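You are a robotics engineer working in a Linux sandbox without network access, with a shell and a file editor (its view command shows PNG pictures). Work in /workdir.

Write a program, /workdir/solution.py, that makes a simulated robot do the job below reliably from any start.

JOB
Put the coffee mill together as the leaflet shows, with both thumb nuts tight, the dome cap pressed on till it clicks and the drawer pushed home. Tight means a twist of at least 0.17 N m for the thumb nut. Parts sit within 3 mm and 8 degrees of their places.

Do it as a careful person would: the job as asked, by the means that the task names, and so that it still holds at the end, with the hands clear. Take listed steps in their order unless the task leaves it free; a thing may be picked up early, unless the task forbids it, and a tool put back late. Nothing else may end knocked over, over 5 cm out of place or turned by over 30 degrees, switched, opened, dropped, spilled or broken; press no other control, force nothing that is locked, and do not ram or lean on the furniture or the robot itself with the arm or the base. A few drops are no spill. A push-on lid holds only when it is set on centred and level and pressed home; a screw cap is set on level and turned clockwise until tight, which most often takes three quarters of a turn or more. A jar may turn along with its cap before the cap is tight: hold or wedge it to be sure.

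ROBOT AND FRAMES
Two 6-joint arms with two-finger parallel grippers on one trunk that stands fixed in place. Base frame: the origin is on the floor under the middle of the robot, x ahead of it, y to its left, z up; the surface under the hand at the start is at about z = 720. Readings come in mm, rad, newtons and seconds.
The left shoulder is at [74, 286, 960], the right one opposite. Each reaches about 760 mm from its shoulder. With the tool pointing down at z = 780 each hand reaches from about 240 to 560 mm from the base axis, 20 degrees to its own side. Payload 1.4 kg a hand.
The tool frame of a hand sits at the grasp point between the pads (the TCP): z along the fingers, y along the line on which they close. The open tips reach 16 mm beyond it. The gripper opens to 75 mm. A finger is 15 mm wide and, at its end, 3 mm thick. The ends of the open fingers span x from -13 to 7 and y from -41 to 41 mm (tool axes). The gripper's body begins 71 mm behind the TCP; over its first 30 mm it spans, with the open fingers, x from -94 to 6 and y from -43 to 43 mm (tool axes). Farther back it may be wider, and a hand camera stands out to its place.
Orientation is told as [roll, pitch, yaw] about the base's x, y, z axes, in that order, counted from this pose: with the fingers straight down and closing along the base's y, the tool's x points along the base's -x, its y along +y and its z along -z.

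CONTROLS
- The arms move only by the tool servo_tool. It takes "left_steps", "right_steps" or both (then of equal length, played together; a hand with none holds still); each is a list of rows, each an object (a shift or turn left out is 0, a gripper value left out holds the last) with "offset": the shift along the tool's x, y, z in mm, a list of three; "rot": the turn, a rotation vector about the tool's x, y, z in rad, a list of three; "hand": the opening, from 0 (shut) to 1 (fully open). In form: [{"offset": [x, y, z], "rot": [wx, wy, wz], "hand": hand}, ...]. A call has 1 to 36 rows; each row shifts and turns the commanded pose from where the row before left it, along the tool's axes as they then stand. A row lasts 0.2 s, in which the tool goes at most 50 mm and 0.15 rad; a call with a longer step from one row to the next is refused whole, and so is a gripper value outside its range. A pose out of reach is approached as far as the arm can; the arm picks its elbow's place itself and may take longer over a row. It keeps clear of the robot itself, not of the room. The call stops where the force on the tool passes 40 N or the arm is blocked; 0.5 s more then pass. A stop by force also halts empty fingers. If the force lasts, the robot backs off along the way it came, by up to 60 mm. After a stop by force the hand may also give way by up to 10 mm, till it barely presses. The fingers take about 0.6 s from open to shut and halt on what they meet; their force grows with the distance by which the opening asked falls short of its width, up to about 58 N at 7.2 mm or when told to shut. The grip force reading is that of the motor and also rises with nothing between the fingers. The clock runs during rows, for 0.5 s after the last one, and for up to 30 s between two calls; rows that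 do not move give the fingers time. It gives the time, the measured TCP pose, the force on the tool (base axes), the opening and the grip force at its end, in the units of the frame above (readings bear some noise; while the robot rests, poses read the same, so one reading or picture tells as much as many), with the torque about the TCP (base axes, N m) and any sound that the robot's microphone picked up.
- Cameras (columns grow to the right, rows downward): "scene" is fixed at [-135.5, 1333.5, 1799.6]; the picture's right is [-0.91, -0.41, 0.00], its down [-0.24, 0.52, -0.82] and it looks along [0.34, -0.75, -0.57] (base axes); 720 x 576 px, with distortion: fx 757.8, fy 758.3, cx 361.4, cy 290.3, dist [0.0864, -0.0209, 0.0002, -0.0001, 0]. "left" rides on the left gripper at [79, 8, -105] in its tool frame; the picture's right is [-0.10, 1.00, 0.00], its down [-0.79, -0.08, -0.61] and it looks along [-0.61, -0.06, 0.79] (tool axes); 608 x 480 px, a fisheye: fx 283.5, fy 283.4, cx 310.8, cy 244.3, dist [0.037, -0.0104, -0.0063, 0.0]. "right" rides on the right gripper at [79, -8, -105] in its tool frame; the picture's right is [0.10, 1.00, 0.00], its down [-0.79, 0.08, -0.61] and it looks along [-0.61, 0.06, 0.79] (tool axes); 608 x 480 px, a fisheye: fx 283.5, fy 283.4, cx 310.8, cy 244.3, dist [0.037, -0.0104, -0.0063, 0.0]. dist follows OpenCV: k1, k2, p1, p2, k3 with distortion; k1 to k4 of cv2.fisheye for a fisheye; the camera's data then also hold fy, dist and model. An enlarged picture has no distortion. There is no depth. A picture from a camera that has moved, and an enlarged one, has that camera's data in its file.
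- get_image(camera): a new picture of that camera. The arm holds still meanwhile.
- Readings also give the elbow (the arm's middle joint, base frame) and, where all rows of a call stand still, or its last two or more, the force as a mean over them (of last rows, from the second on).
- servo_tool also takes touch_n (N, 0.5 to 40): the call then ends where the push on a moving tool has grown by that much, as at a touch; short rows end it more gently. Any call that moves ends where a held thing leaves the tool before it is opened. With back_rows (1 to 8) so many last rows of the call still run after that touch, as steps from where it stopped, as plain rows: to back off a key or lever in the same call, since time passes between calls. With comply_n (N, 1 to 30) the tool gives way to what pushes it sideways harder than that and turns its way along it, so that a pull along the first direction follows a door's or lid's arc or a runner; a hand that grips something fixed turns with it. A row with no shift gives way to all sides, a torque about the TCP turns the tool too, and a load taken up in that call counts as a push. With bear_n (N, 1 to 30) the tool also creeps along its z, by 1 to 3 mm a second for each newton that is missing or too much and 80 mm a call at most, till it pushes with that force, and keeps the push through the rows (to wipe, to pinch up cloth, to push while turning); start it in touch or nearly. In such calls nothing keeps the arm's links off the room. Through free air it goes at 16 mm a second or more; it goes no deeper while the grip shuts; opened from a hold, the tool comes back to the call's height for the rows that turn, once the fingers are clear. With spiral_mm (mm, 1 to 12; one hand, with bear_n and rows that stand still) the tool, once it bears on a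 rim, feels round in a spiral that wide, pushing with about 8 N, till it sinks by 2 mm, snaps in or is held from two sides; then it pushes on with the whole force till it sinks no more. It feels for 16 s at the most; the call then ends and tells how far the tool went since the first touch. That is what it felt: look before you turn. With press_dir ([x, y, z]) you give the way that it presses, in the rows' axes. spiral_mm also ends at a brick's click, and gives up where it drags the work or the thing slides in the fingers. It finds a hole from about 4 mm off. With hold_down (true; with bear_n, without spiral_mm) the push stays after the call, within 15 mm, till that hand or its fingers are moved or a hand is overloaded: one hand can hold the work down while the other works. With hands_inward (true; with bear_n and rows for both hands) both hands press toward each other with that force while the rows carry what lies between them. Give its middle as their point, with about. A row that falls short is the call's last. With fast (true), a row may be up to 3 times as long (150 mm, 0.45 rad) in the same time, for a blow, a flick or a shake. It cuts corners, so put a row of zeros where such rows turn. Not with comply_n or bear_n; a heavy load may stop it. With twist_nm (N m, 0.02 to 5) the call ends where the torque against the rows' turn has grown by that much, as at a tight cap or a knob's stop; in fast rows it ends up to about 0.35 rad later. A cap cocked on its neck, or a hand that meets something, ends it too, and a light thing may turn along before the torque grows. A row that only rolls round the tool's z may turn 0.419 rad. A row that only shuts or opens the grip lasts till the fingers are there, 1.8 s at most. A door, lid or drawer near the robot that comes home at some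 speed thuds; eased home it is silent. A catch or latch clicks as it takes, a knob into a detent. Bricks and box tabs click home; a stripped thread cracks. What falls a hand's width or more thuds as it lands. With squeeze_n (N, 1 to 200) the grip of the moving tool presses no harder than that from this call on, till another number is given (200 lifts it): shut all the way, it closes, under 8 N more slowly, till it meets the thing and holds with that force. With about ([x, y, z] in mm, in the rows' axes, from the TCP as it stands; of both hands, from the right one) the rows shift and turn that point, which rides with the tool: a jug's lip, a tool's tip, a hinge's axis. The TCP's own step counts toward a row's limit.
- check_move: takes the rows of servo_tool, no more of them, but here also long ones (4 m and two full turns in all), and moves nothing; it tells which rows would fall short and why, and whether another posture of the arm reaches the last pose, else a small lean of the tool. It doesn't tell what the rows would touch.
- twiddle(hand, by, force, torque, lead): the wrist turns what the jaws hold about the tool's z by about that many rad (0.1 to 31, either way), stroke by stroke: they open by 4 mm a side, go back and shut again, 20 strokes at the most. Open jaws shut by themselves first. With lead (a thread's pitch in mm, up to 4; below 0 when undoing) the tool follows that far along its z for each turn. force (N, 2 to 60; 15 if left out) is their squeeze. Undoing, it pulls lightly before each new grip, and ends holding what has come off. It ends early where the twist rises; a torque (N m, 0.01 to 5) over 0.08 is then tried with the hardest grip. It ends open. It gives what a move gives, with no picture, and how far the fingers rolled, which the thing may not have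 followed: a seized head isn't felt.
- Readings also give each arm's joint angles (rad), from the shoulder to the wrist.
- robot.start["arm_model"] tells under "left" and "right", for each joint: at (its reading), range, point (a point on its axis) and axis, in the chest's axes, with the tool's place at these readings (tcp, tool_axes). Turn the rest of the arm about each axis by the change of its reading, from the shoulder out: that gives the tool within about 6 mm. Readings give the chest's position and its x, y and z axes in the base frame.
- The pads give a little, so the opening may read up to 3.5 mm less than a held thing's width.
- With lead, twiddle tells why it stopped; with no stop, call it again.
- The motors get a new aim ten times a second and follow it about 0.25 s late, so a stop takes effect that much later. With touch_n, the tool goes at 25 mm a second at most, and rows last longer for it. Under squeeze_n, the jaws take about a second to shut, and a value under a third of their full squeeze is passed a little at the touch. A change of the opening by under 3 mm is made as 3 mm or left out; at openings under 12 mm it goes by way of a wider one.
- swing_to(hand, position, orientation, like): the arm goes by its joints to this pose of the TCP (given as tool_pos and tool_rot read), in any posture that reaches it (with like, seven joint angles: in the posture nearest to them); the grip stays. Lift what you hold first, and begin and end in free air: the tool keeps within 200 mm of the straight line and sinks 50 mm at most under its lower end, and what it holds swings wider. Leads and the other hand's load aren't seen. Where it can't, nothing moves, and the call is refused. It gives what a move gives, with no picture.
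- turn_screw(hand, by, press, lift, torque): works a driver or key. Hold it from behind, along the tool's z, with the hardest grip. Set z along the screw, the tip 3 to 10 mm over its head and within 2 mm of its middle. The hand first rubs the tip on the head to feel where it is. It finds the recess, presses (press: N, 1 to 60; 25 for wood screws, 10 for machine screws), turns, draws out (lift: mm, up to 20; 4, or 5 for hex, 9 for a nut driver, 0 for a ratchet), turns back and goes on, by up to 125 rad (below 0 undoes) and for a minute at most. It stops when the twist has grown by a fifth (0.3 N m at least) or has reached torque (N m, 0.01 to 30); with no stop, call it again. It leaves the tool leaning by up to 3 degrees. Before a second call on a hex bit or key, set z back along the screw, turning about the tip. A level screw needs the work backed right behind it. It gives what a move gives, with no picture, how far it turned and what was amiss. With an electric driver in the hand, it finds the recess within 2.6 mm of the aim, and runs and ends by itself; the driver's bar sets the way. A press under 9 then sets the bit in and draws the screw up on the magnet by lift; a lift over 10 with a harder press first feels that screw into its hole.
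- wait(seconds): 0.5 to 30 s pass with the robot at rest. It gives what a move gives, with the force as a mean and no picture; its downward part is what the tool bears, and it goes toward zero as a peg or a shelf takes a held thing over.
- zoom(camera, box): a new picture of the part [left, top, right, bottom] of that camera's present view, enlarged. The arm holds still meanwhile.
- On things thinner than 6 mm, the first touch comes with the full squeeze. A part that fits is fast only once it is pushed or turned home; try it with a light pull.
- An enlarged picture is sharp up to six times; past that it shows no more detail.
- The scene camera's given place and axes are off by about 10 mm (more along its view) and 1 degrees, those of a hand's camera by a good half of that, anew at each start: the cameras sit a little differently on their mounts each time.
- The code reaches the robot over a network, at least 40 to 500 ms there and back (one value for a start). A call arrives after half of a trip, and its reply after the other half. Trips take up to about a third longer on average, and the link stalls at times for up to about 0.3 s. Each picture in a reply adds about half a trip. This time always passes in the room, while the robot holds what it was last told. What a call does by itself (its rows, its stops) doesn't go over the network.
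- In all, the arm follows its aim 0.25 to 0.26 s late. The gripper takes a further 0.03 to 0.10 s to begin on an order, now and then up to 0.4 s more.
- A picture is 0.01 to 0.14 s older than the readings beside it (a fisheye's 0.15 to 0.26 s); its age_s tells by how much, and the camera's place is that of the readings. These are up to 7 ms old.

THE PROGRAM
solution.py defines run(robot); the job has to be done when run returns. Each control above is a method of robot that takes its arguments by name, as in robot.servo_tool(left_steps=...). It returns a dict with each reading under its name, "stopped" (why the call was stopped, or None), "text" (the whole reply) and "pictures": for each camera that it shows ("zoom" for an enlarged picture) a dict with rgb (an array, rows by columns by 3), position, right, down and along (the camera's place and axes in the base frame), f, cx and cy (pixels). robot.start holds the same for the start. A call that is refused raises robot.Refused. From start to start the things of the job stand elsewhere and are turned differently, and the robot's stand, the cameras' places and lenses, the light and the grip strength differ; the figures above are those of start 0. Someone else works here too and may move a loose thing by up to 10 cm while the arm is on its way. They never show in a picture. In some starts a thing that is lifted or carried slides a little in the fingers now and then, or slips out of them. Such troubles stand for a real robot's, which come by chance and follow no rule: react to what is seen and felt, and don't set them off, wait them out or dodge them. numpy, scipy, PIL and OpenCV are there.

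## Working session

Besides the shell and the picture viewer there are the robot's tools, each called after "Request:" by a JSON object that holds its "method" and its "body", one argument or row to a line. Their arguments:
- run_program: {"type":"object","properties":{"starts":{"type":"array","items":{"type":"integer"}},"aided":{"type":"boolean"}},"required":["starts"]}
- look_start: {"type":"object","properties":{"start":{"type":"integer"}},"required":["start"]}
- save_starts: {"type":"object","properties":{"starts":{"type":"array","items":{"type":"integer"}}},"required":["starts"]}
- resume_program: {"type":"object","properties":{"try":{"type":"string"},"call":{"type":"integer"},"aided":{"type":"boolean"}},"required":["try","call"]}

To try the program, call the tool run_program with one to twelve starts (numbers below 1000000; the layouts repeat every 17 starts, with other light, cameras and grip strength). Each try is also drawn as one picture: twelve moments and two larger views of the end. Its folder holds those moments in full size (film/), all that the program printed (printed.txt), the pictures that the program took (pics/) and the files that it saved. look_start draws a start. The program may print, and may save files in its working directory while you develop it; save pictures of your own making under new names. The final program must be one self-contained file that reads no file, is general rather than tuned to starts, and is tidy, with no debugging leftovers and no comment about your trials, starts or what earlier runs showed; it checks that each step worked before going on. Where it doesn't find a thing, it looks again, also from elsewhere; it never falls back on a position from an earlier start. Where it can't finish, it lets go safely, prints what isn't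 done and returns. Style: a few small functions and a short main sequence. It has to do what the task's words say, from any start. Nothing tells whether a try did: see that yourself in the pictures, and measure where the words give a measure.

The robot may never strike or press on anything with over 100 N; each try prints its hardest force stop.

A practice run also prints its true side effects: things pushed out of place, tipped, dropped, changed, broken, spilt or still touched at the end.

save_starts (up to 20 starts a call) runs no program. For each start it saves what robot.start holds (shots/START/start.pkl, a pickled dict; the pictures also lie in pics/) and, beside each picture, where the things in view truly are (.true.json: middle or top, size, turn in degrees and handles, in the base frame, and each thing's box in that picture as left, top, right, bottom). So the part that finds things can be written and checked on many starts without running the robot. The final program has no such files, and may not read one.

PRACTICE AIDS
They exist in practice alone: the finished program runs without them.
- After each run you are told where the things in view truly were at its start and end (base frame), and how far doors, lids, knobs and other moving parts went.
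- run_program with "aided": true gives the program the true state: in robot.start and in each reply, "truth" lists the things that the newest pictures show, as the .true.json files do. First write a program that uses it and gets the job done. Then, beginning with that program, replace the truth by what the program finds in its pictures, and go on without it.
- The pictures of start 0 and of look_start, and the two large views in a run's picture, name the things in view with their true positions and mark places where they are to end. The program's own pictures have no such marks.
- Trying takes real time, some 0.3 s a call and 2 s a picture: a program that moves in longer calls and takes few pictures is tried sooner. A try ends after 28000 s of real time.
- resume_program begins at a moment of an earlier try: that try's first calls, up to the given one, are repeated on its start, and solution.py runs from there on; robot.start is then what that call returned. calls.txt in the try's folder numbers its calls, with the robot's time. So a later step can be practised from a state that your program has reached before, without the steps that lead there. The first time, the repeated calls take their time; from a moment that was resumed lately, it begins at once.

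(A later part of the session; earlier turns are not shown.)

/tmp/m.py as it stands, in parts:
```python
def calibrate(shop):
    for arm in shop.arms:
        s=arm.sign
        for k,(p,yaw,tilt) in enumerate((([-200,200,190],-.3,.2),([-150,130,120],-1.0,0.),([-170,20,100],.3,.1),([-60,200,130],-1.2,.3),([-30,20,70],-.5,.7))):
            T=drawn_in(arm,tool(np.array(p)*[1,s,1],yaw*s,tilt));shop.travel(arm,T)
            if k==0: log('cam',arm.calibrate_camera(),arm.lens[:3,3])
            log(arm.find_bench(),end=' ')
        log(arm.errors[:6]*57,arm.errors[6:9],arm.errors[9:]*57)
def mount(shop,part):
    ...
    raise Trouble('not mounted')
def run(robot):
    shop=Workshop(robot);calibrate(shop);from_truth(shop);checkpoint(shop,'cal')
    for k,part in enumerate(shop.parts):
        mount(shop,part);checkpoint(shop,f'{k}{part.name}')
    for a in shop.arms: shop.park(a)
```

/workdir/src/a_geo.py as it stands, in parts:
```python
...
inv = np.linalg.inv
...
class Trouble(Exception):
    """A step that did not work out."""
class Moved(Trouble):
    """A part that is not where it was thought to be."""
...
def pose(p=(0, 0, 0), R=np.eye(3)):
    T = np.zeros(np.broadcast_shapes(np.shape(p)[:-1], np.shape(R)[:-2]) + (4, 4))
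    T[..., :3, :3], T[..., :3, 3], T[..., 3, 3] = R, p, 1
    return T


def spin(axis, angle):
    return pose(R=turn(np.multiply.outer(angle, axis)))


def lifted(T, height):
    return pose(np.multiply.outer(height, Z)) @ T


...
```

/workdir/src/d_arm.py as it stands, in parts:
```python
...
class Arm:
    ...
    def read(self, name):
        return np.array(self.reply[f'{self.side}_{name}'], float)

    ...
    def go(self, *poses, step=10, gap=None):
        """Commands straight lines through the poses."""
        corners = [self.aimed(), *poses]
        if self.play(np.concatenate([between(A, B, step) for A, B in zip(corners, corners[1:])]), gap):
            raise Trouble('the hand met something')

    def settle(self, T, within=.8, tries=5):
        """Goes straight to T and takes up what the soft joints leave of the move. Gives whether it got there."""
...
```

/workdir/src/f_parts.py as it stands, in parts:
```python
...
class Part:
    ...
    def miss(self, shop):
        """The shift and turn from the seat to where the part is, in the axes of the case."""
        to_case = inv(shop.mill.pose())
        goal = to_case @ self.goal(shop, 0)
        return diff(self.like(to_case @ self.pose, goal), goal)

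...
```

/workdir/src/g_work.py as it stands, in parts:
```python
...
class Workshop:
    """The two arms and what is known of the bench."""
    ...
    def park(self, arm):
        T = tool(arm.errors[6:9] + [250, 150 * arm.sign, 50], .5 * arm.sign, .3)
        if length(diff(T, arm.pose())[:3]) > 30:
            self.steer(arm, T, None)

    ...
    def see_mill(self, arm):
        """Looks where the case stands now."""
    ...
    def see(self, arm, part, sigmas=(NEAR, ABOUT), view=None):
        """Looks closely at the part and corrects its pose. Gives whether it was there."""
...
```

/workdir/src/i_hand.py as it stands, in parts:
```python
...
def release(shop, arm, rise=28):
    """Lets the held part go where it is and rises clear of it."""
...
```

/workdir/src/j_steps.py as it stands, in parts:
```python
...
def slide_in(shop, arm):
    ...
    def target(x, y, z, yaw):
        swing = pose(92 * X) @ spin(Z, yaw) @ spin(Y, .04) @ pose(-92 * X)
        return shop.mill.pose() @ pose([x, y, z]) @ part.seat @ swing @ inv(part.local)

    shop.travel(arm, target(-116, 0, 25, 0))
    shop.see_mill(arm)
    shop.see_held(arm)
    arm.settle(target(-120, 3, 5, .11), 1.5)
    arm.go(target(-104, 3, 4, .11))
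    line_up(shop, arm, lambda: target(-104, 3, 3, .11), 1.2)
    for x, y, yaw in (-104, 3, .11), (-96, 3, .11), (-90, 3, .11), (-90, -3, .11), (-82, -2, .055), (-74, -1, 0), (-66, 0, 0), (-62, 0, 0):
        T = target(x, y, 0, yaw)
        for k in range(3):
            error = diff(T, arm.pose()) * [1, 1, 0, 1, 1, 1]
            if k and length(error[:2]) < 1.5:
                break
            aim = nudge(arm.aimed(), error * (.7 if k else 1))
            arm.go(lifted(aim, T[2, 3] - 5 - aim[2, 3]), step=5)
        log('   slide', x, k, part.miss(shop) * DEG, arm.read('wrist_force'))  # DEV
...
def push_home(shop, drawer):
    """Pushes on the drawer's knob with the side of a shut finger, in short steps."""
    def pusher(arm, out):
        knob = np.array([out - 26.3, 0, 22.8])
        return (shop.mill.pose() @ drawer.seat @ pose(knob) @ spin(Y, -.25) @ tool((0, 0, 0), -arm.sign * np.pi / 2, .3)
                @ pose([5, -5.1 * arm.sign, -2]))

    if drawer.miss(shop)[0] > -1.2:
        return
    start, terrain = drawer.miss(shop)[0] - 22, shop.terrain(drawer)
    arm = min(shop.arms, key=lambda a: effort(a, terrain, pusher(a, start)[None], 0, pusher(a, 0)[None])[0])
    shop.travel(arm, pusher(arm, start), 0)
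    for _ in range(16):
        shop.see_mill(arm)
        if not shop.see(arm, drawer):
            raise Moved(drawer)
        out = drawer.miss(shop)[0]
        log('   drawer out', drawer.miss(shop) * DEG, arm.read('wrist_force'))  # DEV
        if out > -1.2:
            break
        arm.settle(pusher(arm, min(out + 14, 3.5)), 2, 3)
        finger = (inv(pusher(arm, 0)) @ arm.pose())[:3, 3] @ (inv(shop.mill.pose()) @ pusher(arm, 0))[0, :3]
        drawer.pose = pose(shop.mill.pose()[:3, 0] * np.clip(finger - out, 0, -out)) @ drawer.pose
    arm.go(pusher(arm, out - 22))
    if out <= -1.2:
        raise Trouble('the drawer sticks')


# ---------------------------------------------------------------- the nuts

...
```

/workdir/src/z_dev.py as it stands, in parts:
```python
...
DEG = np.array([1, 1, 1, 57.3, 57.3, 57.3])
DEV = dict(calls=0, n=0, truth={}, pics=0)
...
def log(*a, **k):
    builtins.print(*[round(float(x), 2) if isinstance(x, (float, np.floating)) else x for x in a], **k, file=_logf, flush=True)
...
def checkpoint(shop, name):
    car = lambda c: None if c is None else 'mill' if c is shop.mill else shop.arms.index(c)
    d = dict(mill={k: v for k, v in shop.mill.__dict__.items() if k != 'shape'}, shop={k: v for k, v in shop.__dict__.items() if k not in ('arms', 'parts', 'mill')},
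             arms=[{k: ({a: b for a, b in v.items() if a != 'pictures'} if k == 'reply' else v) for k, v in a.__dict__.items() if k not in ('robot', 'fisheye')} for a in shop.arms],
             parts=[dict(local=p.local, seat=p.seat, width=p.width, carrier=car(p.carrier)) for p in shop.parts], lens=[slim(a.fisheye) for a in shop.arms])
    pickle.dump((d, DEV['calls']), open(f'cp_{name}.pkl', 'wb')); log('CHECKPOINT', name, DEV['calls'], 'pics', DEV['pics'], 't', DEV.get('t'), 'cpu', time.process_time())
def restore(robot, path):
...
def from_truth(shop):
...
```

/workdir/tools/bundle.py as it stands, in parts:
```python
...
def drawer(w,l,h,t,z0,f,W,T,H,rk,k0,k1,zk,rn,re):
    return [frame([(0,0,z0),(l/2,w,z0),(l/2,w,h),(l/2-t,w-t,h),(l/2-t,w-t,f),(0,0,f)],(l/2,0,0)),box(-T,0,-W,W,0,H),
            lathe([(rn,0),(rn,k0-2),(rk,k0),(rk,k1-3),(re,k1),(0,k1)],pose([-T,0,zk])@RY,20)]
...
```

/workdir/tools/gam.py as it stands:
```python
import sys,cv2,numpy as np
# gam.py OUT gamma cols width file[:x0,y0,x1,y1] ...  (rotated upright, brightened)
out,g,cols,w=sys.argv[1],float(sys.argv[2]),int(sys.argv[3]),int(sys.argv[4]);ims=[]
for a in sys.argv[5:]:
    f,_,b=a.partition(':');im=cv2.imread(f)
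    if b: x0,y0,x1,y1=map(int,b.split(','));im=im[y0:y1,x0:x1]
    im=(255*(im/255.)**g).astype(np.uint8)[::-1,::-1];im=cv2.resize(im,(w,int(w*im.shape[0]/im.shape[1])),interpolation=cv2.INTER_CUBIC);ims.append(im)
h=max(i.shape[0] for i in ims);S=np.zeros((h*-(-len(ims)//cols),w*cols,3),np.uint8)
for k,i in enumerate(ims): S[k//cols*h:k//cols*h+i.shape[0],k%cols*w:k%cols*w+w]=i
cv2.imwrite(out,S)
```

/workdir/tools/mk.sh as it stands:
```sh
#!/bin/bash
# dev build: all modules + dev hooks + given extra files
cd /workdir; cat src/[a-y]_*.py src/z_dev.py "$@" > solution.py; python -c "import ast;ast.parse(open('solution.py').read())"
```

Request:
{"method": "run_program", "body": {
  "starts": [5,7],
  "aided": true
}}

```text
start 5: the program crashed; ended at 171 s after 133 calls; force stops 0; side effects: none; picture: runs/021_start5/film.png
truly, at the start (base frame, mm): brass bush middle [389.0, -94.0, 725.0], turned -6.0 degrees; ring burr middle [646.0, -291.0, 746.0], turned -40.0 degrees; burr spindle middle [575.0, -205.0, 777.0], turned -174.0 degrees; bean hopper middle [515.0, 98.0, 758.0], turned -90.0 degrees; notched collar middle [484.0, -349.0, 736.0], turned -157.0 degrees; mill crank middle [468.0, -266.0, 747.0], turned -90.0 degrees; grounds drawer middle [513.0, 284.0, 754.0], turned -42.0 degrees; thumb nut middle [514.0, -168.0, 739.0], turned -40.0 degrees; thumb nut middle [405.0, -257.0, 727.0], turned -135.0 degrees; dome cap middle [404.0, -325.0, 728.0], turned -156.0 degrees; coffee mill case middle [585.0, -65.0, 777.0], turned -90.0 degrees; mill board middle [550.0, -65.0, 726.0], turned -90.0 degrees
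truly, at the end (base frame, mm): brass bush middle [389.0, -94.0, 725.0], turned -6.0 degrees; ring burr middle [646.0, -291.0, 746.0], turned -40.0 degrees; burr spindle middle [575.0, -205.0, 777.0], turned -174.0 degrees; bean hopper middle [515.0, 98.0, 758.0], turned -90.0 degrees; notched collar middle [484.0, -349.0, 736.0], turned -157.0 degrees; mill crank middle [468.0, -266.0, 747.0], turned -90.0 degrees; grounds drawer middle [505.0, -67.0, 761.0], turned -89.0 degrees; thumb nut middle [514.0, -168.0, 739.0], turned -40.0 degrees; thumb nut middle [405.0, -257.0, 727.0], turned -135.0 degrees; dome cap middle [404.0, -325.0, 728.0], turned -156.0 degrees; mill board middle [550.0, -65.0, 726.0], turned -90.0 degrees; coffee mill case middle [586.0, -65.0, 777.0], turned -90.0 degrees; coffee mill leaflet middle [815.0, 146.0, 853.0], turned -80.0 degrees
Traceback (most recent call last):
  File "solution.py", line 1397, in run
    mount(shop,part);checkpoint(shop,f'{k}{part.name}')
    ~~~~~^^^^^^^^^^^
  File "solution.py", line 1385, in mount
    part.finish(shop);part.hand_to(shop.mill);return
    ~~~~~~~~~~~^^^^^^
  File "solution.py", line 787, in finish
    push_home(shop, self)
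    ~~~~~~~~~^^^^^^^^^^^^
  File "solution.py", line 1246, in push_home
    raise Trouble('the drawer sticks')
<run_path>.Trouble: the drawer sticks

start 7: the program crashed; ended at 146 s after 128 calls; force stops 0; side effects: none; picture: runs/021_start7/film.png
truly, at the start (base frame, mm): brass bush middle [320.0, 27.0, 725.0], turned 24.0 degrees; ring burr middle [563.0, -377.0, 744.0], turned -57.0 degrees; burr spindle middle [484.0, -203.0, 777.0], turned 127.0 degrees; bean hopper middle [465.0, 148.0, 758.0], turned -90.0 degrees; notched collar middle [427.0, -428.0, 724.0], turned 172.0 degrees; mill crank middle [402.0, -218.0, 747.0], turned -141.0 degrees; grounds drawer middle [483.0, 325.0, 754.0], turned -54.0 degrees; thumb nut middle [483.0, -131.0, 739.0], turned -105.0 degrees; thumb nut middle [550.0, -186.0, 739.0], turned 99.0 degrees; dome cap middle [567.0, -265.0, 740.0], turned -122.0 degrees; coffee mill case middle [535.0, -15.0, 777.0], turned -90.0 degrees; mill board middle [500.0, -15.0, 726.0], turned -90.0 degrees
truly, at the end (base frame, mm): brass bush middle [320.0, 27.0, 725.0], turned 24.0 degrees; ring burr middle [563.0, -378.0, 744.0], turned -57.0 degrees; burr spindle middle [484.0, -203.0, 777.0], turned 127.0 degrees; bean hopper middle [465.0, 148.0, 758.0], turned -90.0 degrees; notched collar middle [427.0, -428.0, 724.0], turned 172.0 degrees; mill crank middle [402.0, -218.0, 747.0], turned -141.0 degrees; grounds drawer middle [452.0, -16.0, 761.0], turned -90.0 degrees; thumb nut middle [483.0, -131.0, 739.0], turned -105.0 degrees; thumb nut middle [550.0, -186.0, 739.0], turned 99.0 degrees; dome cap middle [567.0, -265.0, 740.0], turned -122.0 degrees; mill board middle [500.0, -15.0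, 726.0], turned -90.0 degrees; coffee mill case middle [536.0, -15.0, 777.0], turned -90.0 degrees
Traceback (most recent call last):
  File "solution.py", line 1397, in run
    mount(shop,part);checkpoint(shop,f'{k}{part.name}')
    ~~~~~^^^^^^^^^^^
  File "solution.py", line 1385, in mount
    part.finish(shop);part.hand_to(shop.mill);return
    ~~~~~~~~~~~^^^^^^
  File "solution.py", line 787, in finish
    push_home(shop, self)
    ~~~~~~~~~^^^^^^^^^^^^
  File "solution.py", line 1246, in push_home
    raise Trouble('the drawer sticks')
<run_path>.Trouble: the drawer sticks
```

```bash
cd /workdir && cat runs/021_start5/log.txt | cut -c1-170
```

```text
cam True [  77.   -10.7 -102.5]
True True True True True [-1.1  0.2  0.3 -0.   2.4 -1.6] [-525.6 -237.1  158.1] [-0.1 -0.4  0. ]
cam True [  82.4    6.  -108.6]
True True True True True [-0.1  0.7  0.3 -1.9  1.8  2. ] [-532.9  364.   161.7] [-0.1 -0.4 -0.1]
 d1 collar 0.78 at [-105.4 -285.7  -70.9] lean 1 yaw -52 moved [-4.4 -1.7  2.6 -0.5  0.5 15.3]
CHECKPOINT cal 33 pics 15 t None cpu 5.55
PLAN drawer left cost 0.76 G [18.2 40.4 33.3] tilt 24.0 w 3.6 place None cpu 0.18
 d2 drawer 0.79 at [-96.4 329.1 -75.3] lean 1 yaw 48 moved [-2.3  4.6 -2.6  1.3 -0.1 -0.2]
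 d3 drawer 0.77 at [-96.8 329.2 -75.1] lean 1 yaw 47 moved [-0.4  0.   0.2 -0.3 -0.3 -0.5]
   off [ 0.4  0.1  1.2 -0.   0.1  0.6]
   gap 3.2
 d4 drawer 0.74 at [-100.6  331.5  -49.9] lean 1 yaw 48 moved [ 0.7  0.2  1.2  0.  -0.1  0.4]
 d5 mill 0.91 [ 1.3 -0.2  1.8 -0.1 -0.3 -0.1]
 d6 drawer 0.82 at [-167.2    0.3  -33.7] lean 2 yaw 0 moved [ 0.  -0.1  0.1 -0.2  0.1 -0.2]
 d7 mill 0.83 [ 0.8  0.9  1.9 -0.4 -0.2 -0.5]
 d8 drawer 0.78 at [-154.5   -8.6  -56.6] lean 2 yaw 7 moved [-0.   0.  -0.   0.   0.   0.1]
   line up [ 0.4 -1.3  3.7  0.  -0.5  0.7]
 d9 mill 0.82 [ 0.9  1.9  3.1 -0.1 -0.8  0.8]
   line up [ 0.2  2.4 -0.3  0.1  0.8 -1.3]
 d10 mill 0.81 [-0.9 -0.5  3.7 -0.  -1.   0.7]
   line up [ 1.3  2.2 -1.2 -0.2  0.4 -0.4]
 d11 mill 0.80 [-0.4  0.   4.3  0.  -1.2  0.9]
   line up [ 0.1  0.6 -0.4  0.   0.1 -0.2]
   slide -104 1 [-104.3   -7.7    4.2   -0.     2.5    6.4] [-2.6  2.6  0.1]
   slide -96 2 [-94.9  -7.8   3.3  -0.4   2.1   6.4] [-1.   1.3  0.1]
   slide -90 1 [-88.8  -7.6   3.1   0.    2.    6.3] [-2.6  1.8 -0.5]
   slide -90 2 [-89.5 -11.8   4.3   0.    2.6   6.4] [ 2.8 -1.6  0.4]
   slide -82 2 [-81.9  -5.2   4.2   0.    2.5   3.2] [ 2.6 -1.7 -0.3]
   slide -74 1 [-74.2  -1.4   3.3   0.2   2.1   0. ] [ 1.4 -1.6  0.8]
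   slide -66 1 [-65.9  -0.8   2.3  -0.2   2.2  -0.1] [-2.8  3.   0.4]
   slide -62 1 [-62.   -0.8   1.6  -0.1   2.2  -0.1] [-10.5   8.2   1.3]
 d12 mill 0.84 [-0.2  0.3  1.5 -0.2 -0.6  0.3]
CHECKPOINT drawer_in 75 pics 26 t None cpu 8.36
 d13 mill 0.83 [ 1.4  0.7  1.7 -0.1 -0.5  0. ]
 d14 drawer 0.65 at [-115.5   -2.3  -69.8] lean 5 yaw 2 moved [-0.6 -0.1 -7.  -0.5 -6.1  0.8]
  miss [-63.1  -2.3  -3.   -0.6  -4.7   1.6]
 d15 mill 0.81 [-0.   2.1  2.   0.5 -0.1  0.2]
 d16 drawer 0.80 at [-114.5   -1.2  -70.3] lean 5 yaw 1 moved [-1.   3.   0.6  1.4 -0.2 -0.8]
   drawer out [-62.1  -1.2  -3.5   0.1  -5.3   0.6] [ 0.1 -1.4  1.4]
 d17 mill 0.80 [ 2.2 -1.6  2.5  0.4 -0.4 -0.2]
 d18 drawer 0.81 at [-113.7   -1.1  -69.5] lean 6 yaw 0 moved [ 2.7 -2.9  0.7  0.3 -0.4 -0.8]
   drawer out [-61.3  -1.1  -2.7   0.5  -5.5   0.1] [-5.2  1.2  6. ]
 d19 mill 0.80 [ 1.5 -1.   1.7  0.4 -0.2 -0.3]
 d20 drawer 0.81 at [-113.2   -1.3  -69. ] lean 6 yaw -0 moved [-0.4  0.4  0.1  0.   0.2 -0.3]
   drawer out [-60.8  -1.3  -2.2   0.6  -5.5  -0.1] [-6.5 -2.2  3.1]
 d21 mill 0.81 [ 1.8 -0.9  2.4  0.4 -0.3 -0.3]
 d22 drawer 0.82 at [-113.2   -1.2  -69.1] lean 6 yaw -0 moved [ 0.4  0.2  0.5  0.  -0.   0. ]
   drawer out [-60.8  -1.2  -2.3   0.6  -5.4  -0.1] [-2.4  1.   2.9]
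 d23 mill 0.80 [ 1.8 -1.1  2.1  0.4 -0.3 -0.2]
 d24 drawer 0.82 at [-113.1   -1.2  -69.1] lean 6 yaw -0 moved [ 0.1 -0.2 -0.2  0.   0.   0. ]
   drawer out [-60.7  -1.2  -2.3   0.6  -5.4  -0.1] [-3.6 -0.2  2.8]
 d25 mill 0.80 [ 1.9 -1.4  2.1  0.4 -0.3 -0.3]
 d26 drawer 0.81 at [-113.1   -1.3  -69. ] lean 6 yaw -0 moved [ 0.1 -0.4 -0.  -0.  -0.  -0. ]
   drawer out [-60.7  -1.3  -2.2   0.6  -5.5  -0.1] [-2.6  0.4  2.6]
 d27 mill 0.81 [ 2.  -1.4  2.3  0.4 -0.2 -0.2]
 d28 drawer 0.81 at [-112.9   -1.2  -69. ] lean 6 yaw -0 moved [ 0.2 -0.1  0.2 -0.  -0.   0. ]
   drawer out [-60.5  -1.2  -2.2   0.6  -5.5  -0.1] [-4.2  0.   2.4]
 d29 mill 0.81 [ 2.  -1.4  2.2  0.4 -0.2 -0.2]
 d30 drawer 0.81 at [-112.9   -1.2  -69. ] lean 6 yaw -0 moved [ 0.   0.  -0.1 -0.   0.   0. ]
   drawer out [-60.5  -1.2  -2.2   0.6  -5.5  -0.1] [-2.1  0.1  3. ]
 d31 mill 0.81 [ 1.9 -1.5  2.4  0.4 -0.3 -0.2]
 d32 drawer 0.81 at [-112.8   -1.3  -69. ] lean 6 yaw -0 moved [ 0.1 -0.1  0.1 -0.  -0.1 -0. ]
   drawer out [-60.4  -1.3  -2.2   0.6  -5.5  -0.1] [-3.2 -0.2  1.9]
 d33 mill 0.81 [ 1.9 -1.5  2.3  0.4 -0.3 -0.2]
 d34 drawer 0.81 at [-112.8   -1.3  -68.9] lean 6 yaw -0 moved [0.1 0.  0.  0.1 0.1 0. ]
   drawer out [-60.4  -1.3  -2.1   0.5  -5.4  -0.1] [-3.   0.   1.8]
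 d35 mill 0.82 [ 2.  -1.3  2.3  0.4 -0.3 -0.2]
 d36 drawer 0.81 at [-112.7   -1.3  -69. ] lean 6 yaw -0 moved [ 0.1  0.2 -0.1  0.  -0.   0.1]
   drawer out [-60.3  -1.3  -2.2   0.6  -5.4  -0. ] [-3.1  0.7  2.9]
 d37 mill 0.81 [ 2.  -1.2  2.2  0.5 -0.3 -0.2]
 d38 drawer 0.81 at [-112.7   -1.4  -69. ] lean 6 yaw -0 moved [-0.  -0.  -0.1 -0.   0.  -0. ]
   drawer out [-60.3  -1.4  -2.2   0.6  -5.4  -0.1] [-4.3 -0.9  3.3]
 d39 mill 0.81 [ 2.1 -1.2  2.3  0.4 -0.3 -0.2]
 d40 drawer 0.81 at [-112.6   -1.4  -69. ] lean 6 yaw -0 moved [ 0.2 -0.   0.1 -0.   0.   0. ]
   drawer out [-60.2  -1.4  -2.2   0.6  -5.4  -0.1] [-3.6  0.2  2.4]
 d41 mill 0.81 [ 2.1 -1.2  2.2  0.4 -0.3 -0.2]
 d42 drawer 0.81 at [-112.6   -1.4  -68.9] lean 6 yaw -0 moved [0.1 0.  0.  0.  0.  0. ]
   drawer out [-60.2  -1.4  -2.1   0.6  -5.4  -0.1] [-4.8  0.1  1.7]
 d43 mill 0.81 [ 2.2 -1.2  2.2  0.4 -0.3 -0.2]
 d44 drawer 0.81 at [-112.4   -1.2  -69. ] lean 6 yaw -0 moved [ 0.1  0.1 -0.1  0.1 -0.1  0. ]
   drawer out [-60.   -1.2  -2.2   0.7  -5.5  -0. ] [-4.4  0.   2.8]
 d45 mill 0.81 [ 2.2 -1.4  2.1  0.4 -0.3 -0.2]
 d46 drawer 0.81 at [-112.4   -1.3  -68.9] lean 6 yaw -0 moved [ 0.1 -0.2  0.1  0.  -0.1 -0.1]
   drawer out [-60.   -1.3  -2.1   0.7  -5.5  -0.1] [-3.1 -0.4  2.9]
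```

```bash
cd /workdir && python tools/gam.py v/a.png 0.7 3 500 runs/021_start5/d014* runs/021_start5/d016* runs/021_start5/d018* runs/021_start5/d045* runs/021_start5/d046* runs/021_start7/d04[45]*drawer*; grep -n "drawer out" runs/021_start7/log.txt | head -8; grep -n "def push_home" -A40 runs/016_start5/solution.py | head -70; grep -n -i "push\|out" runs/016_start5/log.txt | head -30
```

```text
36:   drawer out [-63.4   1.1  -4.    0.3  -5.4  -0.6] [-0.2 -0.1  0.6]
39:   drawer out [-63.4   1.3  -3.8   0.4  -5.2  -0.7] [-8.  -2.1  6.2]
42:   drawer out [-63.2   1.2  -3.7   0.4  -5.3  -0.6] [-2.   0.6  3.1]
45:   drawer out [-63.3   1.2  -3.6   0.4  -5.2  -0.6] [-2.3  0.1  2.7]
48:   drawer out [-63.2   1.1  -3.6   0.4  -5.3  -0.6] [-1.9  0.9  3.7]
51:   drawer out [-63.3   0.9  -3.4   0.4  -5.2  -0.5] [-2.9  0.8  2.2]
54:   drawer out [-63.2   0.9  -3.5   0.4  -5.2  -0.5] [-2.9  0.2  2.8]
57:   drawer out [-63.2   0.9  -3.4   0.4  -5.3  -0.5] [-2.  -0.2  1.7]
26:   push -57.5 True [ 0.43 -1.14 -0.19 -0.09  0.14 -0.04] [-7.4  5.1  1.6]
28: d5 drawer pushed score 0.75 [-98.69  -2.3  -68.47] lean 3.6 yaw 0.3 moved [-0.12  0.49  1.07 -0.01  0.87  1.72]
29:   push -46.3 True [ 0.98  0.18 -0.67  0.15 -0.15 -0.18] [ 3.3 -3.3 -0.9]
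31: d7 drawer pushed score 0.76 [-81.76  -1.29 -66.07] lean 0.8 yaw -0.6 moved [ 2.35 -0.82  3.16 -0.08  4.23 -1.29]
32:   push -29.4 True [-1.58 -0.55  1.33 -0.16  0.45 -0.07] [-1.6 -0.1  0.7]
34: d9 drawer pushed score 0.78 [-72.34  -2.49 -66.45] lean 0.8 yaw 0.1 moved [ 0.51  0.07 -1.02  0.15  0.07  0.91]
35:   push -19.9 True [ 0.8  -0.92  1.68 -0.28 -0.35  0.01] [-3.3  2.3  0. ]
37: d11 drawer pushed score 0.88 [-58.85  -1.38 -66.59] lean 0.7 yaw 0.8 moved [ 0.65  1.97 -0.48  1.03 -0.78  0.81]
38:   push -6.4 False [-2.4  -0.72 -0.77 -0.09  0.58 -0.17] [ 0.3 -2.   0.6]
40: d13 drawer pushed score 0.80 [-51.94  -1.86 -66.68] lean 1.9 yaw 0.5 moved [ 0.58  0.2   0.49  0.36 -1.56 -0.38]
43:CHECKPOINT pushed 253
```

View /workdir/v/a.png

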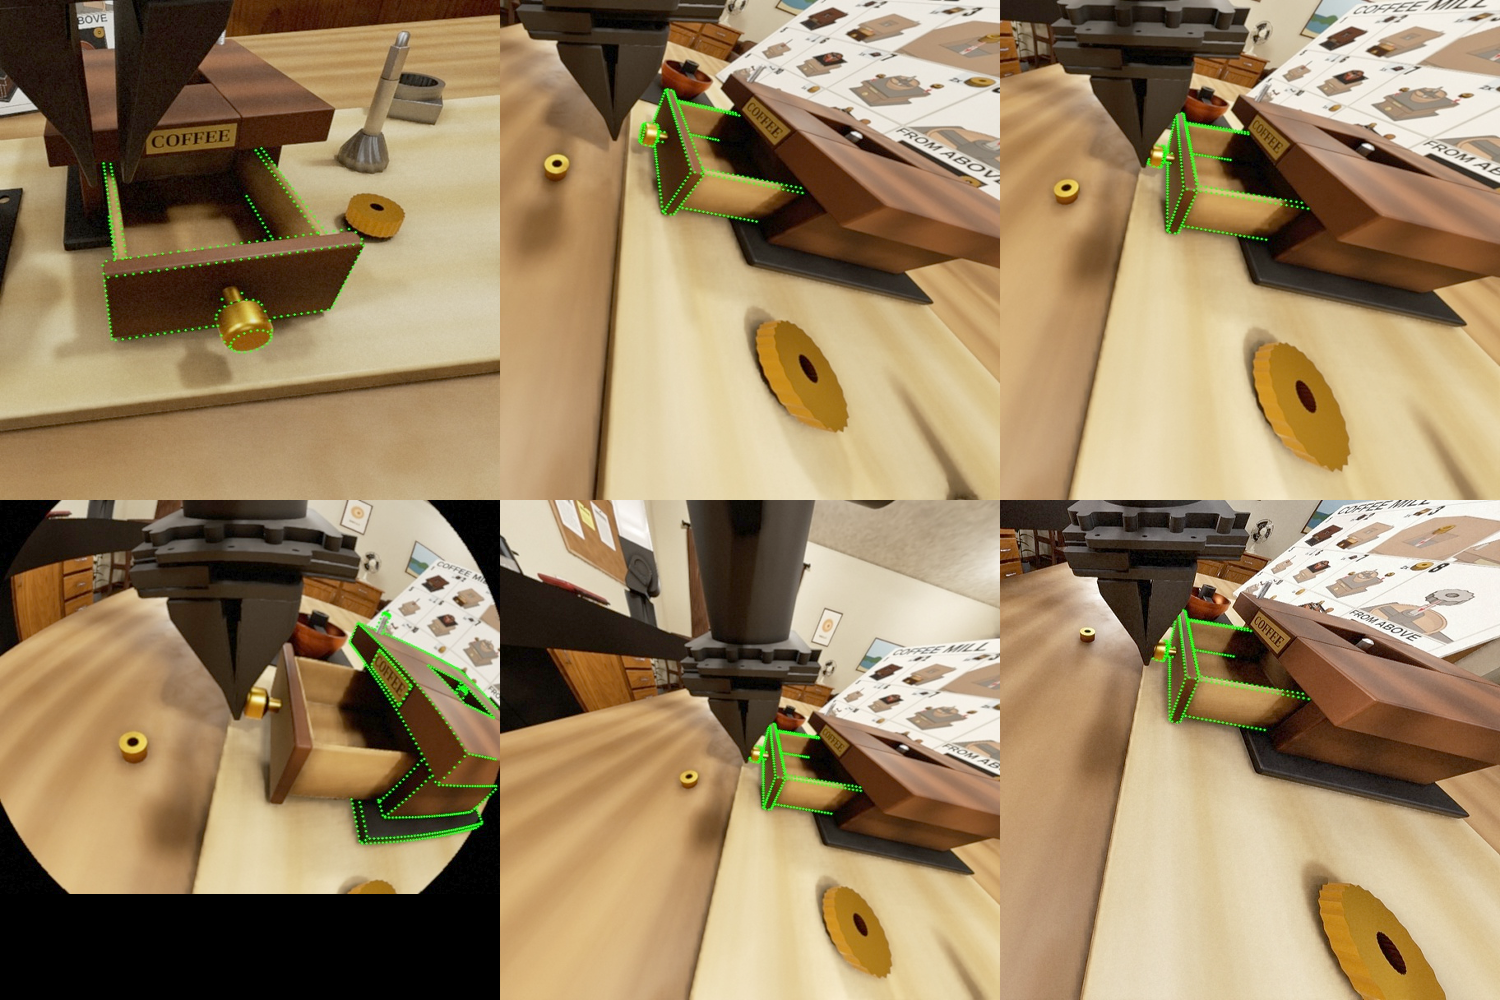

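```bash
cd /workdir && python - <<'E'
s=open('src/j_steps.py').read()
s=s.replace('''spin(Z, yaw) @ spin(Y, .04) @ pose(-92 * X)''','''spin(Z, yaw) @ spin(Y, np.interp(x, [-80, -65], [.04, .01])) @ pose(-92 * X)''')
s=s.replace("(-74, -1, 0), (-66, 0, 0), (-62, 0, 0):","(-74, -1, 0), (-66, 0, 0), (-58, 0, 0), (-50, 0, 0):")
a=s.index("    for _ in range(16):\n        shop.see_mill(arm)");b=s.index("# ---------------------------------------------------------------- the nuts")
s=s[:a]+'''    out, stalls = -np.inf, 0
    while stalls < 4:
        shop.see_mill(arm)
        if not shop.see(arm, drawer):
            raise Moved(drawer)
        stalled, out = drawer.miss(shop)[0] < out + 1, drawer.miss(shop)[0]
        log('   drawer out', drawer.miss(shop) * DEG, arm.read('wrist_force'))  # DEV
        if out > -1.2:
            break
        if stalled:
            stalls += 1
            arm.settle(lifted(pusher(arm, out - 6), -7), 2)
            arm.go(lifted(pusher(arm, out + 6), -7))
        arm.settle(lifted(pusher(arm, min(out + 14, 3.5)), 2 * stalled), 2, 3)
        finger = (inv(shop.mill.pose()) @ arm.pose() - inv(shop.mill.pose()) @ pusher(arm, 0))[0, 3]
        drawer.pose = pose(shop.mill.pose()[:3, 0] * np.clip(finger - out, 0, -out)) @ drawer.pose
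    arm.go(pusher(arm, out - 22))
    if out < -2.5:
        raise Trouble('the drawer sticks')


'''+s[b:]
open('src/j_steps.py','w').write(s)
m=open('/tmp/m.py').read()
a=m.index("def run(robot):")
m=m[:a]+'''RESUME=None
def run(robot):
    if RESUME: shop=restore(robot,RESUME)
    else: shop=Workshop(robot);calibrate(shop);from_truth(shop);checkpoint(shop,'cal')
    for k,part in enumerate(shop.parts):
        if part.carrier is not shop.mill: mount(shop,part);checkpoint(shop,f'{k}{part.name}')
    for a in shop.arms: shop.park(a)
'''
open('/tmp/m.py','w').write(m)
E
tools/mk.sh /tmp/m.py
```

```text
(no output)
```

Request:
{"method": "run_program", "body": {
  "starts": [5,7],
  "aided": true
}}

```text
start 5: the program crashed; ended at 394 s after 253 calls; force stops 0; side effects: cm ring is still touched; picture: runs/022_start5/film.png
truly, at the start (base frame, mm): brass bush middle [389.0, -94.0, 725.0], turned -6.0 degrees; ring burr middle [646.0, -291.0, 746.0], turned -40.0 degrees; burr spindle middle [575.0, -205.0, 777.0], turned -174.0 degrees; bean hopper middle [515.0, 98.0, 758.0], turned -90.0 degrees; notched collar middle [484.0, -349.0, 736.0], turned -157.0 degrees; mill crank middle [468.0, -266.0, 747.0], turned -90.0 degrees; grounds drawer middle [513.0, 284.0, 754.0], turned -42.0 degrees; thumb nut middle [514.0, -168.0, 739.0], turned -40.0 degrees; thumb nut middle [405.0, -257.0, 727.0], turned -135.0 degrees; dome cap middle [404.0, -325.0, 728.0], turned -156.0 degrees; coffee mill case middle [585.0, -65.0, 777.0], turned -90.0 degrees; mill board middle [550.0, -65.0, 726.0], turned -90.0 degrees
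truly, at the end (base frame, mm): brass bush middle [586.0, -65.0, 793.0], turned 0.0 degrees; ring burr middle [588.0, -63.0, 827.0], turned 0.0 degrees; burr spindle middle [575.0, -205.0, 777.0], turned -174.0 degrees; bean hopper middle [515.0, 98.0, 758.0], turned -90.0 degrees; notched collar middle [484.0, -349.0, 736.0], turned -157.0 degrees; mill crank middle [468.0, -266.0, 747.0], turned -90.0 degrees; grounds drawer middle [566.0, -64.0, 762.0], turned -90.0 degrees; thumb nut middle [514.0, -168.0, 739.0], turned -40.0 degrees; thumb nut middle [405.0, -257.0, 727.0], turned -135.0 degrees; dome cap middle [404.0, -325.0, 728.0], turned -156.0 degrees; coffee mill case middle [586.0, -65.0, 777.0], turned -90.0 degrees; mill board middle [550.0, -65.0, 726.0], turned -90.0 degrees; coffee mill leaflet middle [815.0, 146.0, 853.0], turned -80.0 degrees
Traceback (most recent call last):
  File "solution.py", line 1404, in run
    if part.carrier is not shop.mill: mount(shop,part);checkpoint(shop,f'{k}{part.name}')
                                      ~~~~~^^^^^^^^^^^
  File "solution.py", line 1396, in mount
    part.seat=plan.seat;part.put_in(shop,plan.arm);checkpoint(shop,part.name+'_in')
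                        ~~~~~~~~~~~^^^^^^^^^^^^^^^
  File "solution.py", line 769, in put_in
    lower_in(shop, arm)
    ~~~~~~~~^^^^^^^^^^^
  File "solution.py", line 1185, in lower_in
    raise Trouble(f'the {part.name} does not go in')
<run_path>.Trouble: the burr does not go in

start 7: the program crashed; ended at 1567 s after 1016 calls; force stops 0; side effects: cm nut0 is still touched; picture: runs/022_start7/film.png
truly, at the start (base frame, mm): brass bush middle [320.0, 27.0, 725.0], turned 24.0 degrees; ring burr middle [563.0, -377.0, 744.0], turned -57.0 degrees; burr spindle middle [484.0, -203.0, 777.0], turned 127.0 degrees; bean hopper middle [465.0, 148.0, 758.0], turned -90.0 degrees; notched collar middle [427.0, -428.0, 724.0], turned 172.0 degrees; mill crank middle [402.0, -218.0, 747.0], turned -141.0 degrees; grounds drawer middle [483.0, 325.0, 754.0], turned -54.0 degrees; thumb nut middle [483.0, -131.0, 739.0], turned -105.0 degrees; thumb nut middle [550.0, -186.0, 739.0], turned 99.0 degrees; dome cap middle [567.0, -265.0, 740.0], turned -122.0 degrees; coffee mill case middle [535.0, -15.0, 777.0], turned -90.0 degrees; mill board middle [500.0, -15.0, 726.0], turned -90.0 degrees
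truly, at the end (base frame, mm): ring burr middle [535.0, -14.0, 802.0], turned 0.0 degrees; burr spindle middle [535.0, -14.0, 843.0], turned 178.0 degrees; bean hopper middle [534.0, -13.0, 832.0], turned -90.0 degrees; notched collar middle [427.0, -428.0, 724.0], turned 172.0 degrees; mill crank middle [402.0, -218.0, 747.0], turned -141.0 degrees; grounds drawer middle [516.0, -15.0, 762.0], turned -90.0 degrees; thumb nut middle [478.0, 49.0, 842.0], turned 105.0 degrees; thumb nut middle [589.0, -69.0, 816.0], turned 152.0 degrees; dome cap middle [567.0, -265.0, 740.0], turned -122.0 degrees; coffee mill case middle [536.0, -14.0, 777.0], turned -90.0 degrees; mill board middle [500.0, -15.0, 726.0], turned -90.0 degrees; coffee mill leaflet middle [736.0, 248.0, 853.0], turned -90.0 degrees
Traceback (most recent call last):
  File "solution.py", line 1404, in run
    if part.carrier is not shop.mill: mount(shop,part);checkpoint(shop,f'{k}{part.name}')
                                      ~~~~~^^^^^^^^^^^
  File "solution.py", line 1396, in mount
    part.seat=plan.seat;part.put_in(shop,plan.arm);checkpoint(shop,part.name+'_in')
                        ~~~~~~~~~~~^^^^^^^^^^^^^^^
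  File "solution.py", line 769, in put_in
    lower_in(shop, arm)
    ~~~~~~~~^^^^^^^^^^^
  File "solution.py", line 1185, in lower_in
    raise Trouble(f'the {part.name} does not go in')
<run_path>.Trouble: the nut does not go in
```

```bash
cd /workdir; sed -n '/CHECKPOINT drawer_in/,$p' runs/022_start5/log.txt | cut -c1-150 | head -110
```

```text
CHECKPOINT drawer_in 78 pics 24 t None cpu 8.38
 d11 mill 0.85 [ 3.   1.8  2.  -0.1 -0.3  0.1]
 d12 drawer 0.72 at [-106.7   -1.   -68.4] lean 5 yaw 0 moved [ 2.1  1.  -2.2 -0.6 -5.8  0.8]
  miss [-54.3  -1.   -1.6  -0.1  -4.7   0.4]
 d13 mill 0.81 [0.  1.7 1.5 0.6 0.  0.1]
 d14 drawer 0.80 at [-106.9    0.2  -69.1] lean 4 yaw -1 moved [-3.6  2.  -0.7  1.   0.6 -1. ]
   drawer out [-54.5   0.2  -2.3   0.1  -4.4  -0.6] [0.1 0.5 0.9]
 d15 mill 0.80 [ 2.  -2.7  2.2  0.5 -0.4 -0.4]
 d16 drawer 0.84 at [-104.8    0.1  -68.7] lean 5 yaw -0 moved [ 2.3 -3.7  0.3  0.2 -0.6 -0.1]
   drawer out [-52.4   0.1  -1.9   0.4  -4.6  -0.3] [-8.9 -2.3  6.1]
 d17 mill 0.82 [ 2.1 -2.2  2.3  0.5 -0.3 -0.3]
 d18 drawer 0.81 at [-104.8   -0.6  -67.6] lean 5 yaw -0 moved [ 0.  -0.5  1.4  0.2  0.1 -0.1]
   drawer out [-52.4  -0.6  -0.8   0.7  -4.6  -0.4] [-0.4  1.7  0.7]
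 d19 mill 0.85 [ 1.3 -1.   1.2  0.6 -0.  -0.2]
 d20 drawer 0.84 at [-89.5   0.3 -65.6] lean 0 yaw -0 moved [-0.1  2.   1.3 -0.7  4.9  0.6]
   drawer out [-37.1   0.3   1.2  -0.2  -0.   -0. ] [-2.7 -1.8  0.7]
 d21 mill 0.83 [ 1.  -1.   1.1  0.5 -0.  -0.1]
 d22 drawer 0.85 at [-74.3   1.3 -65.7] lean 0 yaw -1 moved [ 0.1  0.9 -0.3 -0.4  0.1 -0.9]
   drawer out [-21.9   1.3   1.1  -0.5   0.   -1. ] [-4.2 -1.9  0.5]
 d23 mill 0.82 [ 0.9 -1.4  1.5  0.7 -0.1 -0.1]
 d24 drawer 0.83 at [-62.9  -0.7 -66.1] lean 3 yaw 0 moved [-1.7 -2.2  0.  -1.8  2.3  1.5]
   drawer out [-10.5  -0.7   0.7  -2.5   2.4   0.5] [-0.2 -0.1  0.3]
 d25 mill 0.83 [ 1.2 -1.7  1.3  0.5 -0.2 -0.2]
 d26 drawer 0.77 at [-53.2  -1.5 -64.1] lean 0 yaw 0 moved [-0.3 -1.3  1.7  1.6 -2.7 -0.5]
   drawer out [-0.8 -1.5  2.7 -0.7 -0.1  0. ] [-7.4 -1.7  2. ]
CHECKPOINT 0drawer 117 pics 40 t 164.8 cpu 12.04
PLAN bush right cost 3.82 G [-1.2  4.6 18.6] tilt 30.0 w 16 place None cpu 1.44
 d27 bush 0.95 at [-198.3  -28.2  -84.3] lean 0 yaw 82 moved [-0.9  0.6  1.1  0.4 -0.1 -2.5]
 d28 bush 0.94 at [-199.7  -27.9  -83.6] lean 0 yaw 85 moved [-1.4  0.3  0.7 -0.2  0.2  0.5]
   off [ 1.7 -0.4  0.2  0.2 -0.3  0.1]
   gap 14.4
 d29 bush 0.97 at [-200.6  -29.2  -58.1] lean 0 yaw 84 moved [ 0.4 -0.5 -0.4  0.1  0.  -0.2]
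 d30 mill 0.83 [ 1.4 -1.9  0.8  0.  -0.4 -0.3]
 d31 bush 0.93 at [ 0.   0.5 18.1] lean 1 yaw 89 moved [-0.5 -0.2  0.3  0.1 -0.3 -0.4]
   line up [-0.1  0.3 11.5  0.6 -0.2 -0.1]
 d32 mill 0.79 [ 1.5 -1.5  1.6 -0.  -0.7 -0.3]
   line up [-0.7 -0.7 -5.  -0.   0.6 -0.1]
 d33 mill 0.81 [ 0.9 -0.3  1.8  0.1 -0.6 -0.2]
   line up [ 0.3 -1.3 -0.3 -0.2  0.  -0.1]
 d34 mill 0.80 [ 0.9  0.5  2.7  0.1 -0.8 -0.1]
   line up [ 0.2 -0.5 -0.9  0.1 -0.1 -0.1]
   sink [ 0.8 -0.2 17.9  0.2 -0.2 -0. ] [1.3 1.3 5.7]
   sink [ 0.8 -0.2 17.5  0.2 -0.3  0. ] [2.5 1.4 8.5]
 d35 mill 0.80 [ 0.7  0.3  0.8  0.  -0.7 -0.2]
 d36 bush 0.93 at [ 0.7 -0.1  2.2] lean 1 yaw 90 moved [-0.4 -0.1  0.2  0.2 -0.1  0.2]
   stuck [ 0.7 -0.1 19.6  0.4 -0.5 -0. ]
   felt [-2.4 -0.7  7.7 -0.4  0.8  0. ] [-3.7 -1.5 -1.2]
   sink [-0.5 -0.1  1.2 -0.2  0.   0. ] [2.4 0.5 3.8]
CHECKPOINT bush_in 153 pics 50 t 218.7 cpu 15.98
 d37 mill 0.80 [ 0.9 -0.6  2.   0.  -0.6 -0.2]
 d38 bush 0.83 at [ -1.3   0.  -16.4] lean 1 yaw 89 moved [ 0.5 -0.4  0.6  0.7 -0.6 -0.4]
  miss [-1.3  0.   1.   0.4 -0.3 -0. ]
CHECKPOINT 1bush 158 pics 52 t None cpu 16.53
PLAN burr right cost 2.43 G [-2.4  4.2 36.6] tilt 30.0 w 42 place None cpu 0.47
 d39 burr 0.85 at [  60.4 -229.5  -76.4] lean 0 yaw 50 moved [ 0.3 -4.3 -0.8 -0.4 -0.2 -0.2]
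 d40 burr 0.91 at [  59.8 -227.4  -76.7] lean 0 yaw 51 moved [-0.5  2.2 -0.3  0.1  0.   0.6]
   off [ 0.6 -1.3 -1.2  0.  -0.2 -0.5]
   gap 40.9
 d41 burr 0.93 at [  59.6 -228.5  -50.2] lean 1 yaw 55 moved [-2.5 -0.1 -1.9  1.2  0.   5.2]
 d42 mill 0.85 [ 1.6  0.1  2.   0.1 -0.5 -0.2]
 d43 burr 0.87 at [-0.6 -1.3 14.8] lean 1 yaw 92 moved [-0.8 -0.4  0.1  0.1  0.1  1.9]
   line up [-0.8 -1.5  8.2  0.2 -0.1  1.6]
 d44 mill 0.85 [ 1.3 -0.5  2.  -0.  -0.5 -0.3]
   line up [ 0.7  0.9 -0.7  0.   0.   0.2]
 d45 mill 0.85 [ 1.6 -0.5  2.2  0.  -0.6 -0.3]
   line up [-0.5  0.5  0.2 -0.   0.2 -0. ]
   sink [ 3.   2.5 17.7  0.4 -0.7 -0. ] [ 0.3  0.6 -0.7]
   sink [ 5.4  3.2 16.7  0.7 -1.3 -0. ] [2.3 0.8 2.4]
 d46 mill 0.85 [ 1.1 -0.8  1.  -0.  -0.4 -0.3]
 d47 burr 0.87 at [5.3 3.6 0.6] lean 1 yaw 91 moved [-0.5  0.  -0.  -0.1  0.6  1.1]
   stuck [ 5.3  3.6 18.   0.6 -0.8  1.1]
   felt [ 3.5  3.2 17.1  0.7 -0.7 -0.5] [-6.3 -3.2  1.3]
   sink [ 7.4  6.2 18.4  1.2 -1.9  0. ] [6.2 2.7 1.6]
 d48 mill 0.85 [ 0.8  0.3  1.7  0.  -0.5 -0.2]
 d49 burr 0.85 at [6.7 4.7 0.4] lean 1 yaw 91 moved [-1.  -0.4  0.1 -0.7  1.8  0.8]
   stuck [ 6.7  4.7 17.8  0.5 -0.1  0.7]
   felt [ 1.9  2.4 16.8  0.5 -0.3 -0.6] [-2.2 -0.5  1.1]
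   sink [ 5.2  3.5 17.4  0.6 -1.2 -0.1] [-0.2 -0.2  0.7]
 d50 mill 0.85 [ 1.3 -0.4  1.3 -0.  -0.5 -0.3]
 d51 burr 0.86 at [4.2 3.9 0.5] lean 1 yaw 90 moved [-0.5 -0.2 -0.  -0.5  1.1  0.4]
   stuck [ 4.2  3.9 17.9  0.2 -0.1  0.4]
   felt [-1.3  2.3 16.7  0.7  0.6  0. ] [-7.2 -3.6  1.4]
   sink [ 1.4  2.5 17.3  0.7 -0.3  0.1] [-4.9 -2.1  2.6]
 d52 mill 0.86 [ 1.2  0.1  1.1 -0.1 -0.5 -0.3]
 d53 burr 0.88 at [1.1 2.  0.2] lean 1 yaw 91 moved [-0.4 -0.   0.1  0.1  0.5  1.3]
   stuck [ 1.1  2.  17.6  0.8  0.2  1.3]
 d54 mill 0.85 [ 1.5 -0.   2.2 -0.  -0.7 -0.4]
 d55 burr 0.87 at [0.7 0.6 5.9] lean 0 yaw 90 moved [-0.1 -0.   0.1  0.   0.   0.1]
   line up [ 0.9  0.6 -0.7  0.   0.2  0.4]
 d56 mill 0.85 [ 1.5 -0.3  1.9  0.  -0.6 -0.3]
   line up [-0.5  0.5  0.  -0.   0.2 -0. ]
   sink [ 4.7  1.5 17.7  0.4 -0.8 -0.1] [-4.3 -2.7  0.3]
   sink [ 6.8  3.9 17.5  0.7 -1.5 -0. ] [ 0.3 -0.7  0.5]
 d57 mill 0.84 [ 1.2 -0.6  1.2  0.  -0.5 -0.4]
 d58 burr 0.85 at [7.1 4.2 0.8] lean 2 yaw 90 moved [-0.1 -0.  -0.  -0.1  0.4  0. ]
   stuck [ 7.1  4.2 18.2  0.6 -1.1  0. ]
   felt [ 2.4  2.3 17.4  0.6 -0.4 -0.6] [-0.3 -0.1  1.5]
   sink [ 6.6  3.4 17.9  1.  -1.6  0. ] [-6.9 -3.6  0.3]
 d59 mill 0.84 [ 1.5 -1.9  1.1  0.1 -0.5 -0.4]
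 d60 burr 0.86 at [5.7 4.5 0.5] lean 1 yaw 90 moved [-0.5 -0.2  0.  -0.5  1.3  0.3]
   stuck [ 5.7  4.5 17.9  0.4 -0.4  0.3]
   felt [ 2.   3.8 17.3  0.5 -0.4 -0.1] [ 0.1 -0.2  2.9]
   sink [ 5.6  4.8 17.7  0.7 -1.2  0.1] [-8.  -2.8  0.9]
 d61 mill 0.84 [ 1.2 -0.9  0.9 -0.  -0.4 -0.4]
 d62 burr 0.86 at [5.6 3.6 0.6] lean 1 yaw 90 moved [-0.3 -0.2  0.1 -0.3  0.7  0.2]
   stuck [ 5.6  3.6 18.   0.5 -0.5  0.2]
   felt [ 2.3  3.5 18.3  0.7 -0.6 -0.2] [2.5 0.6 0.9]
   sink [ 7.1  4.5 19.2  1.  -1.5  0.1] [4.3 2.7 0.6]
 d63 mill 0.83 [ 1.4 -0.4  2.1  0.2 -0.6 -0.4]
 d64 burr 0.86 at [6.6 3.9 0.6] lean 2 yaw 90 moved [-0.3 -0.1  0.  -0.2  0.6  0.1]
```

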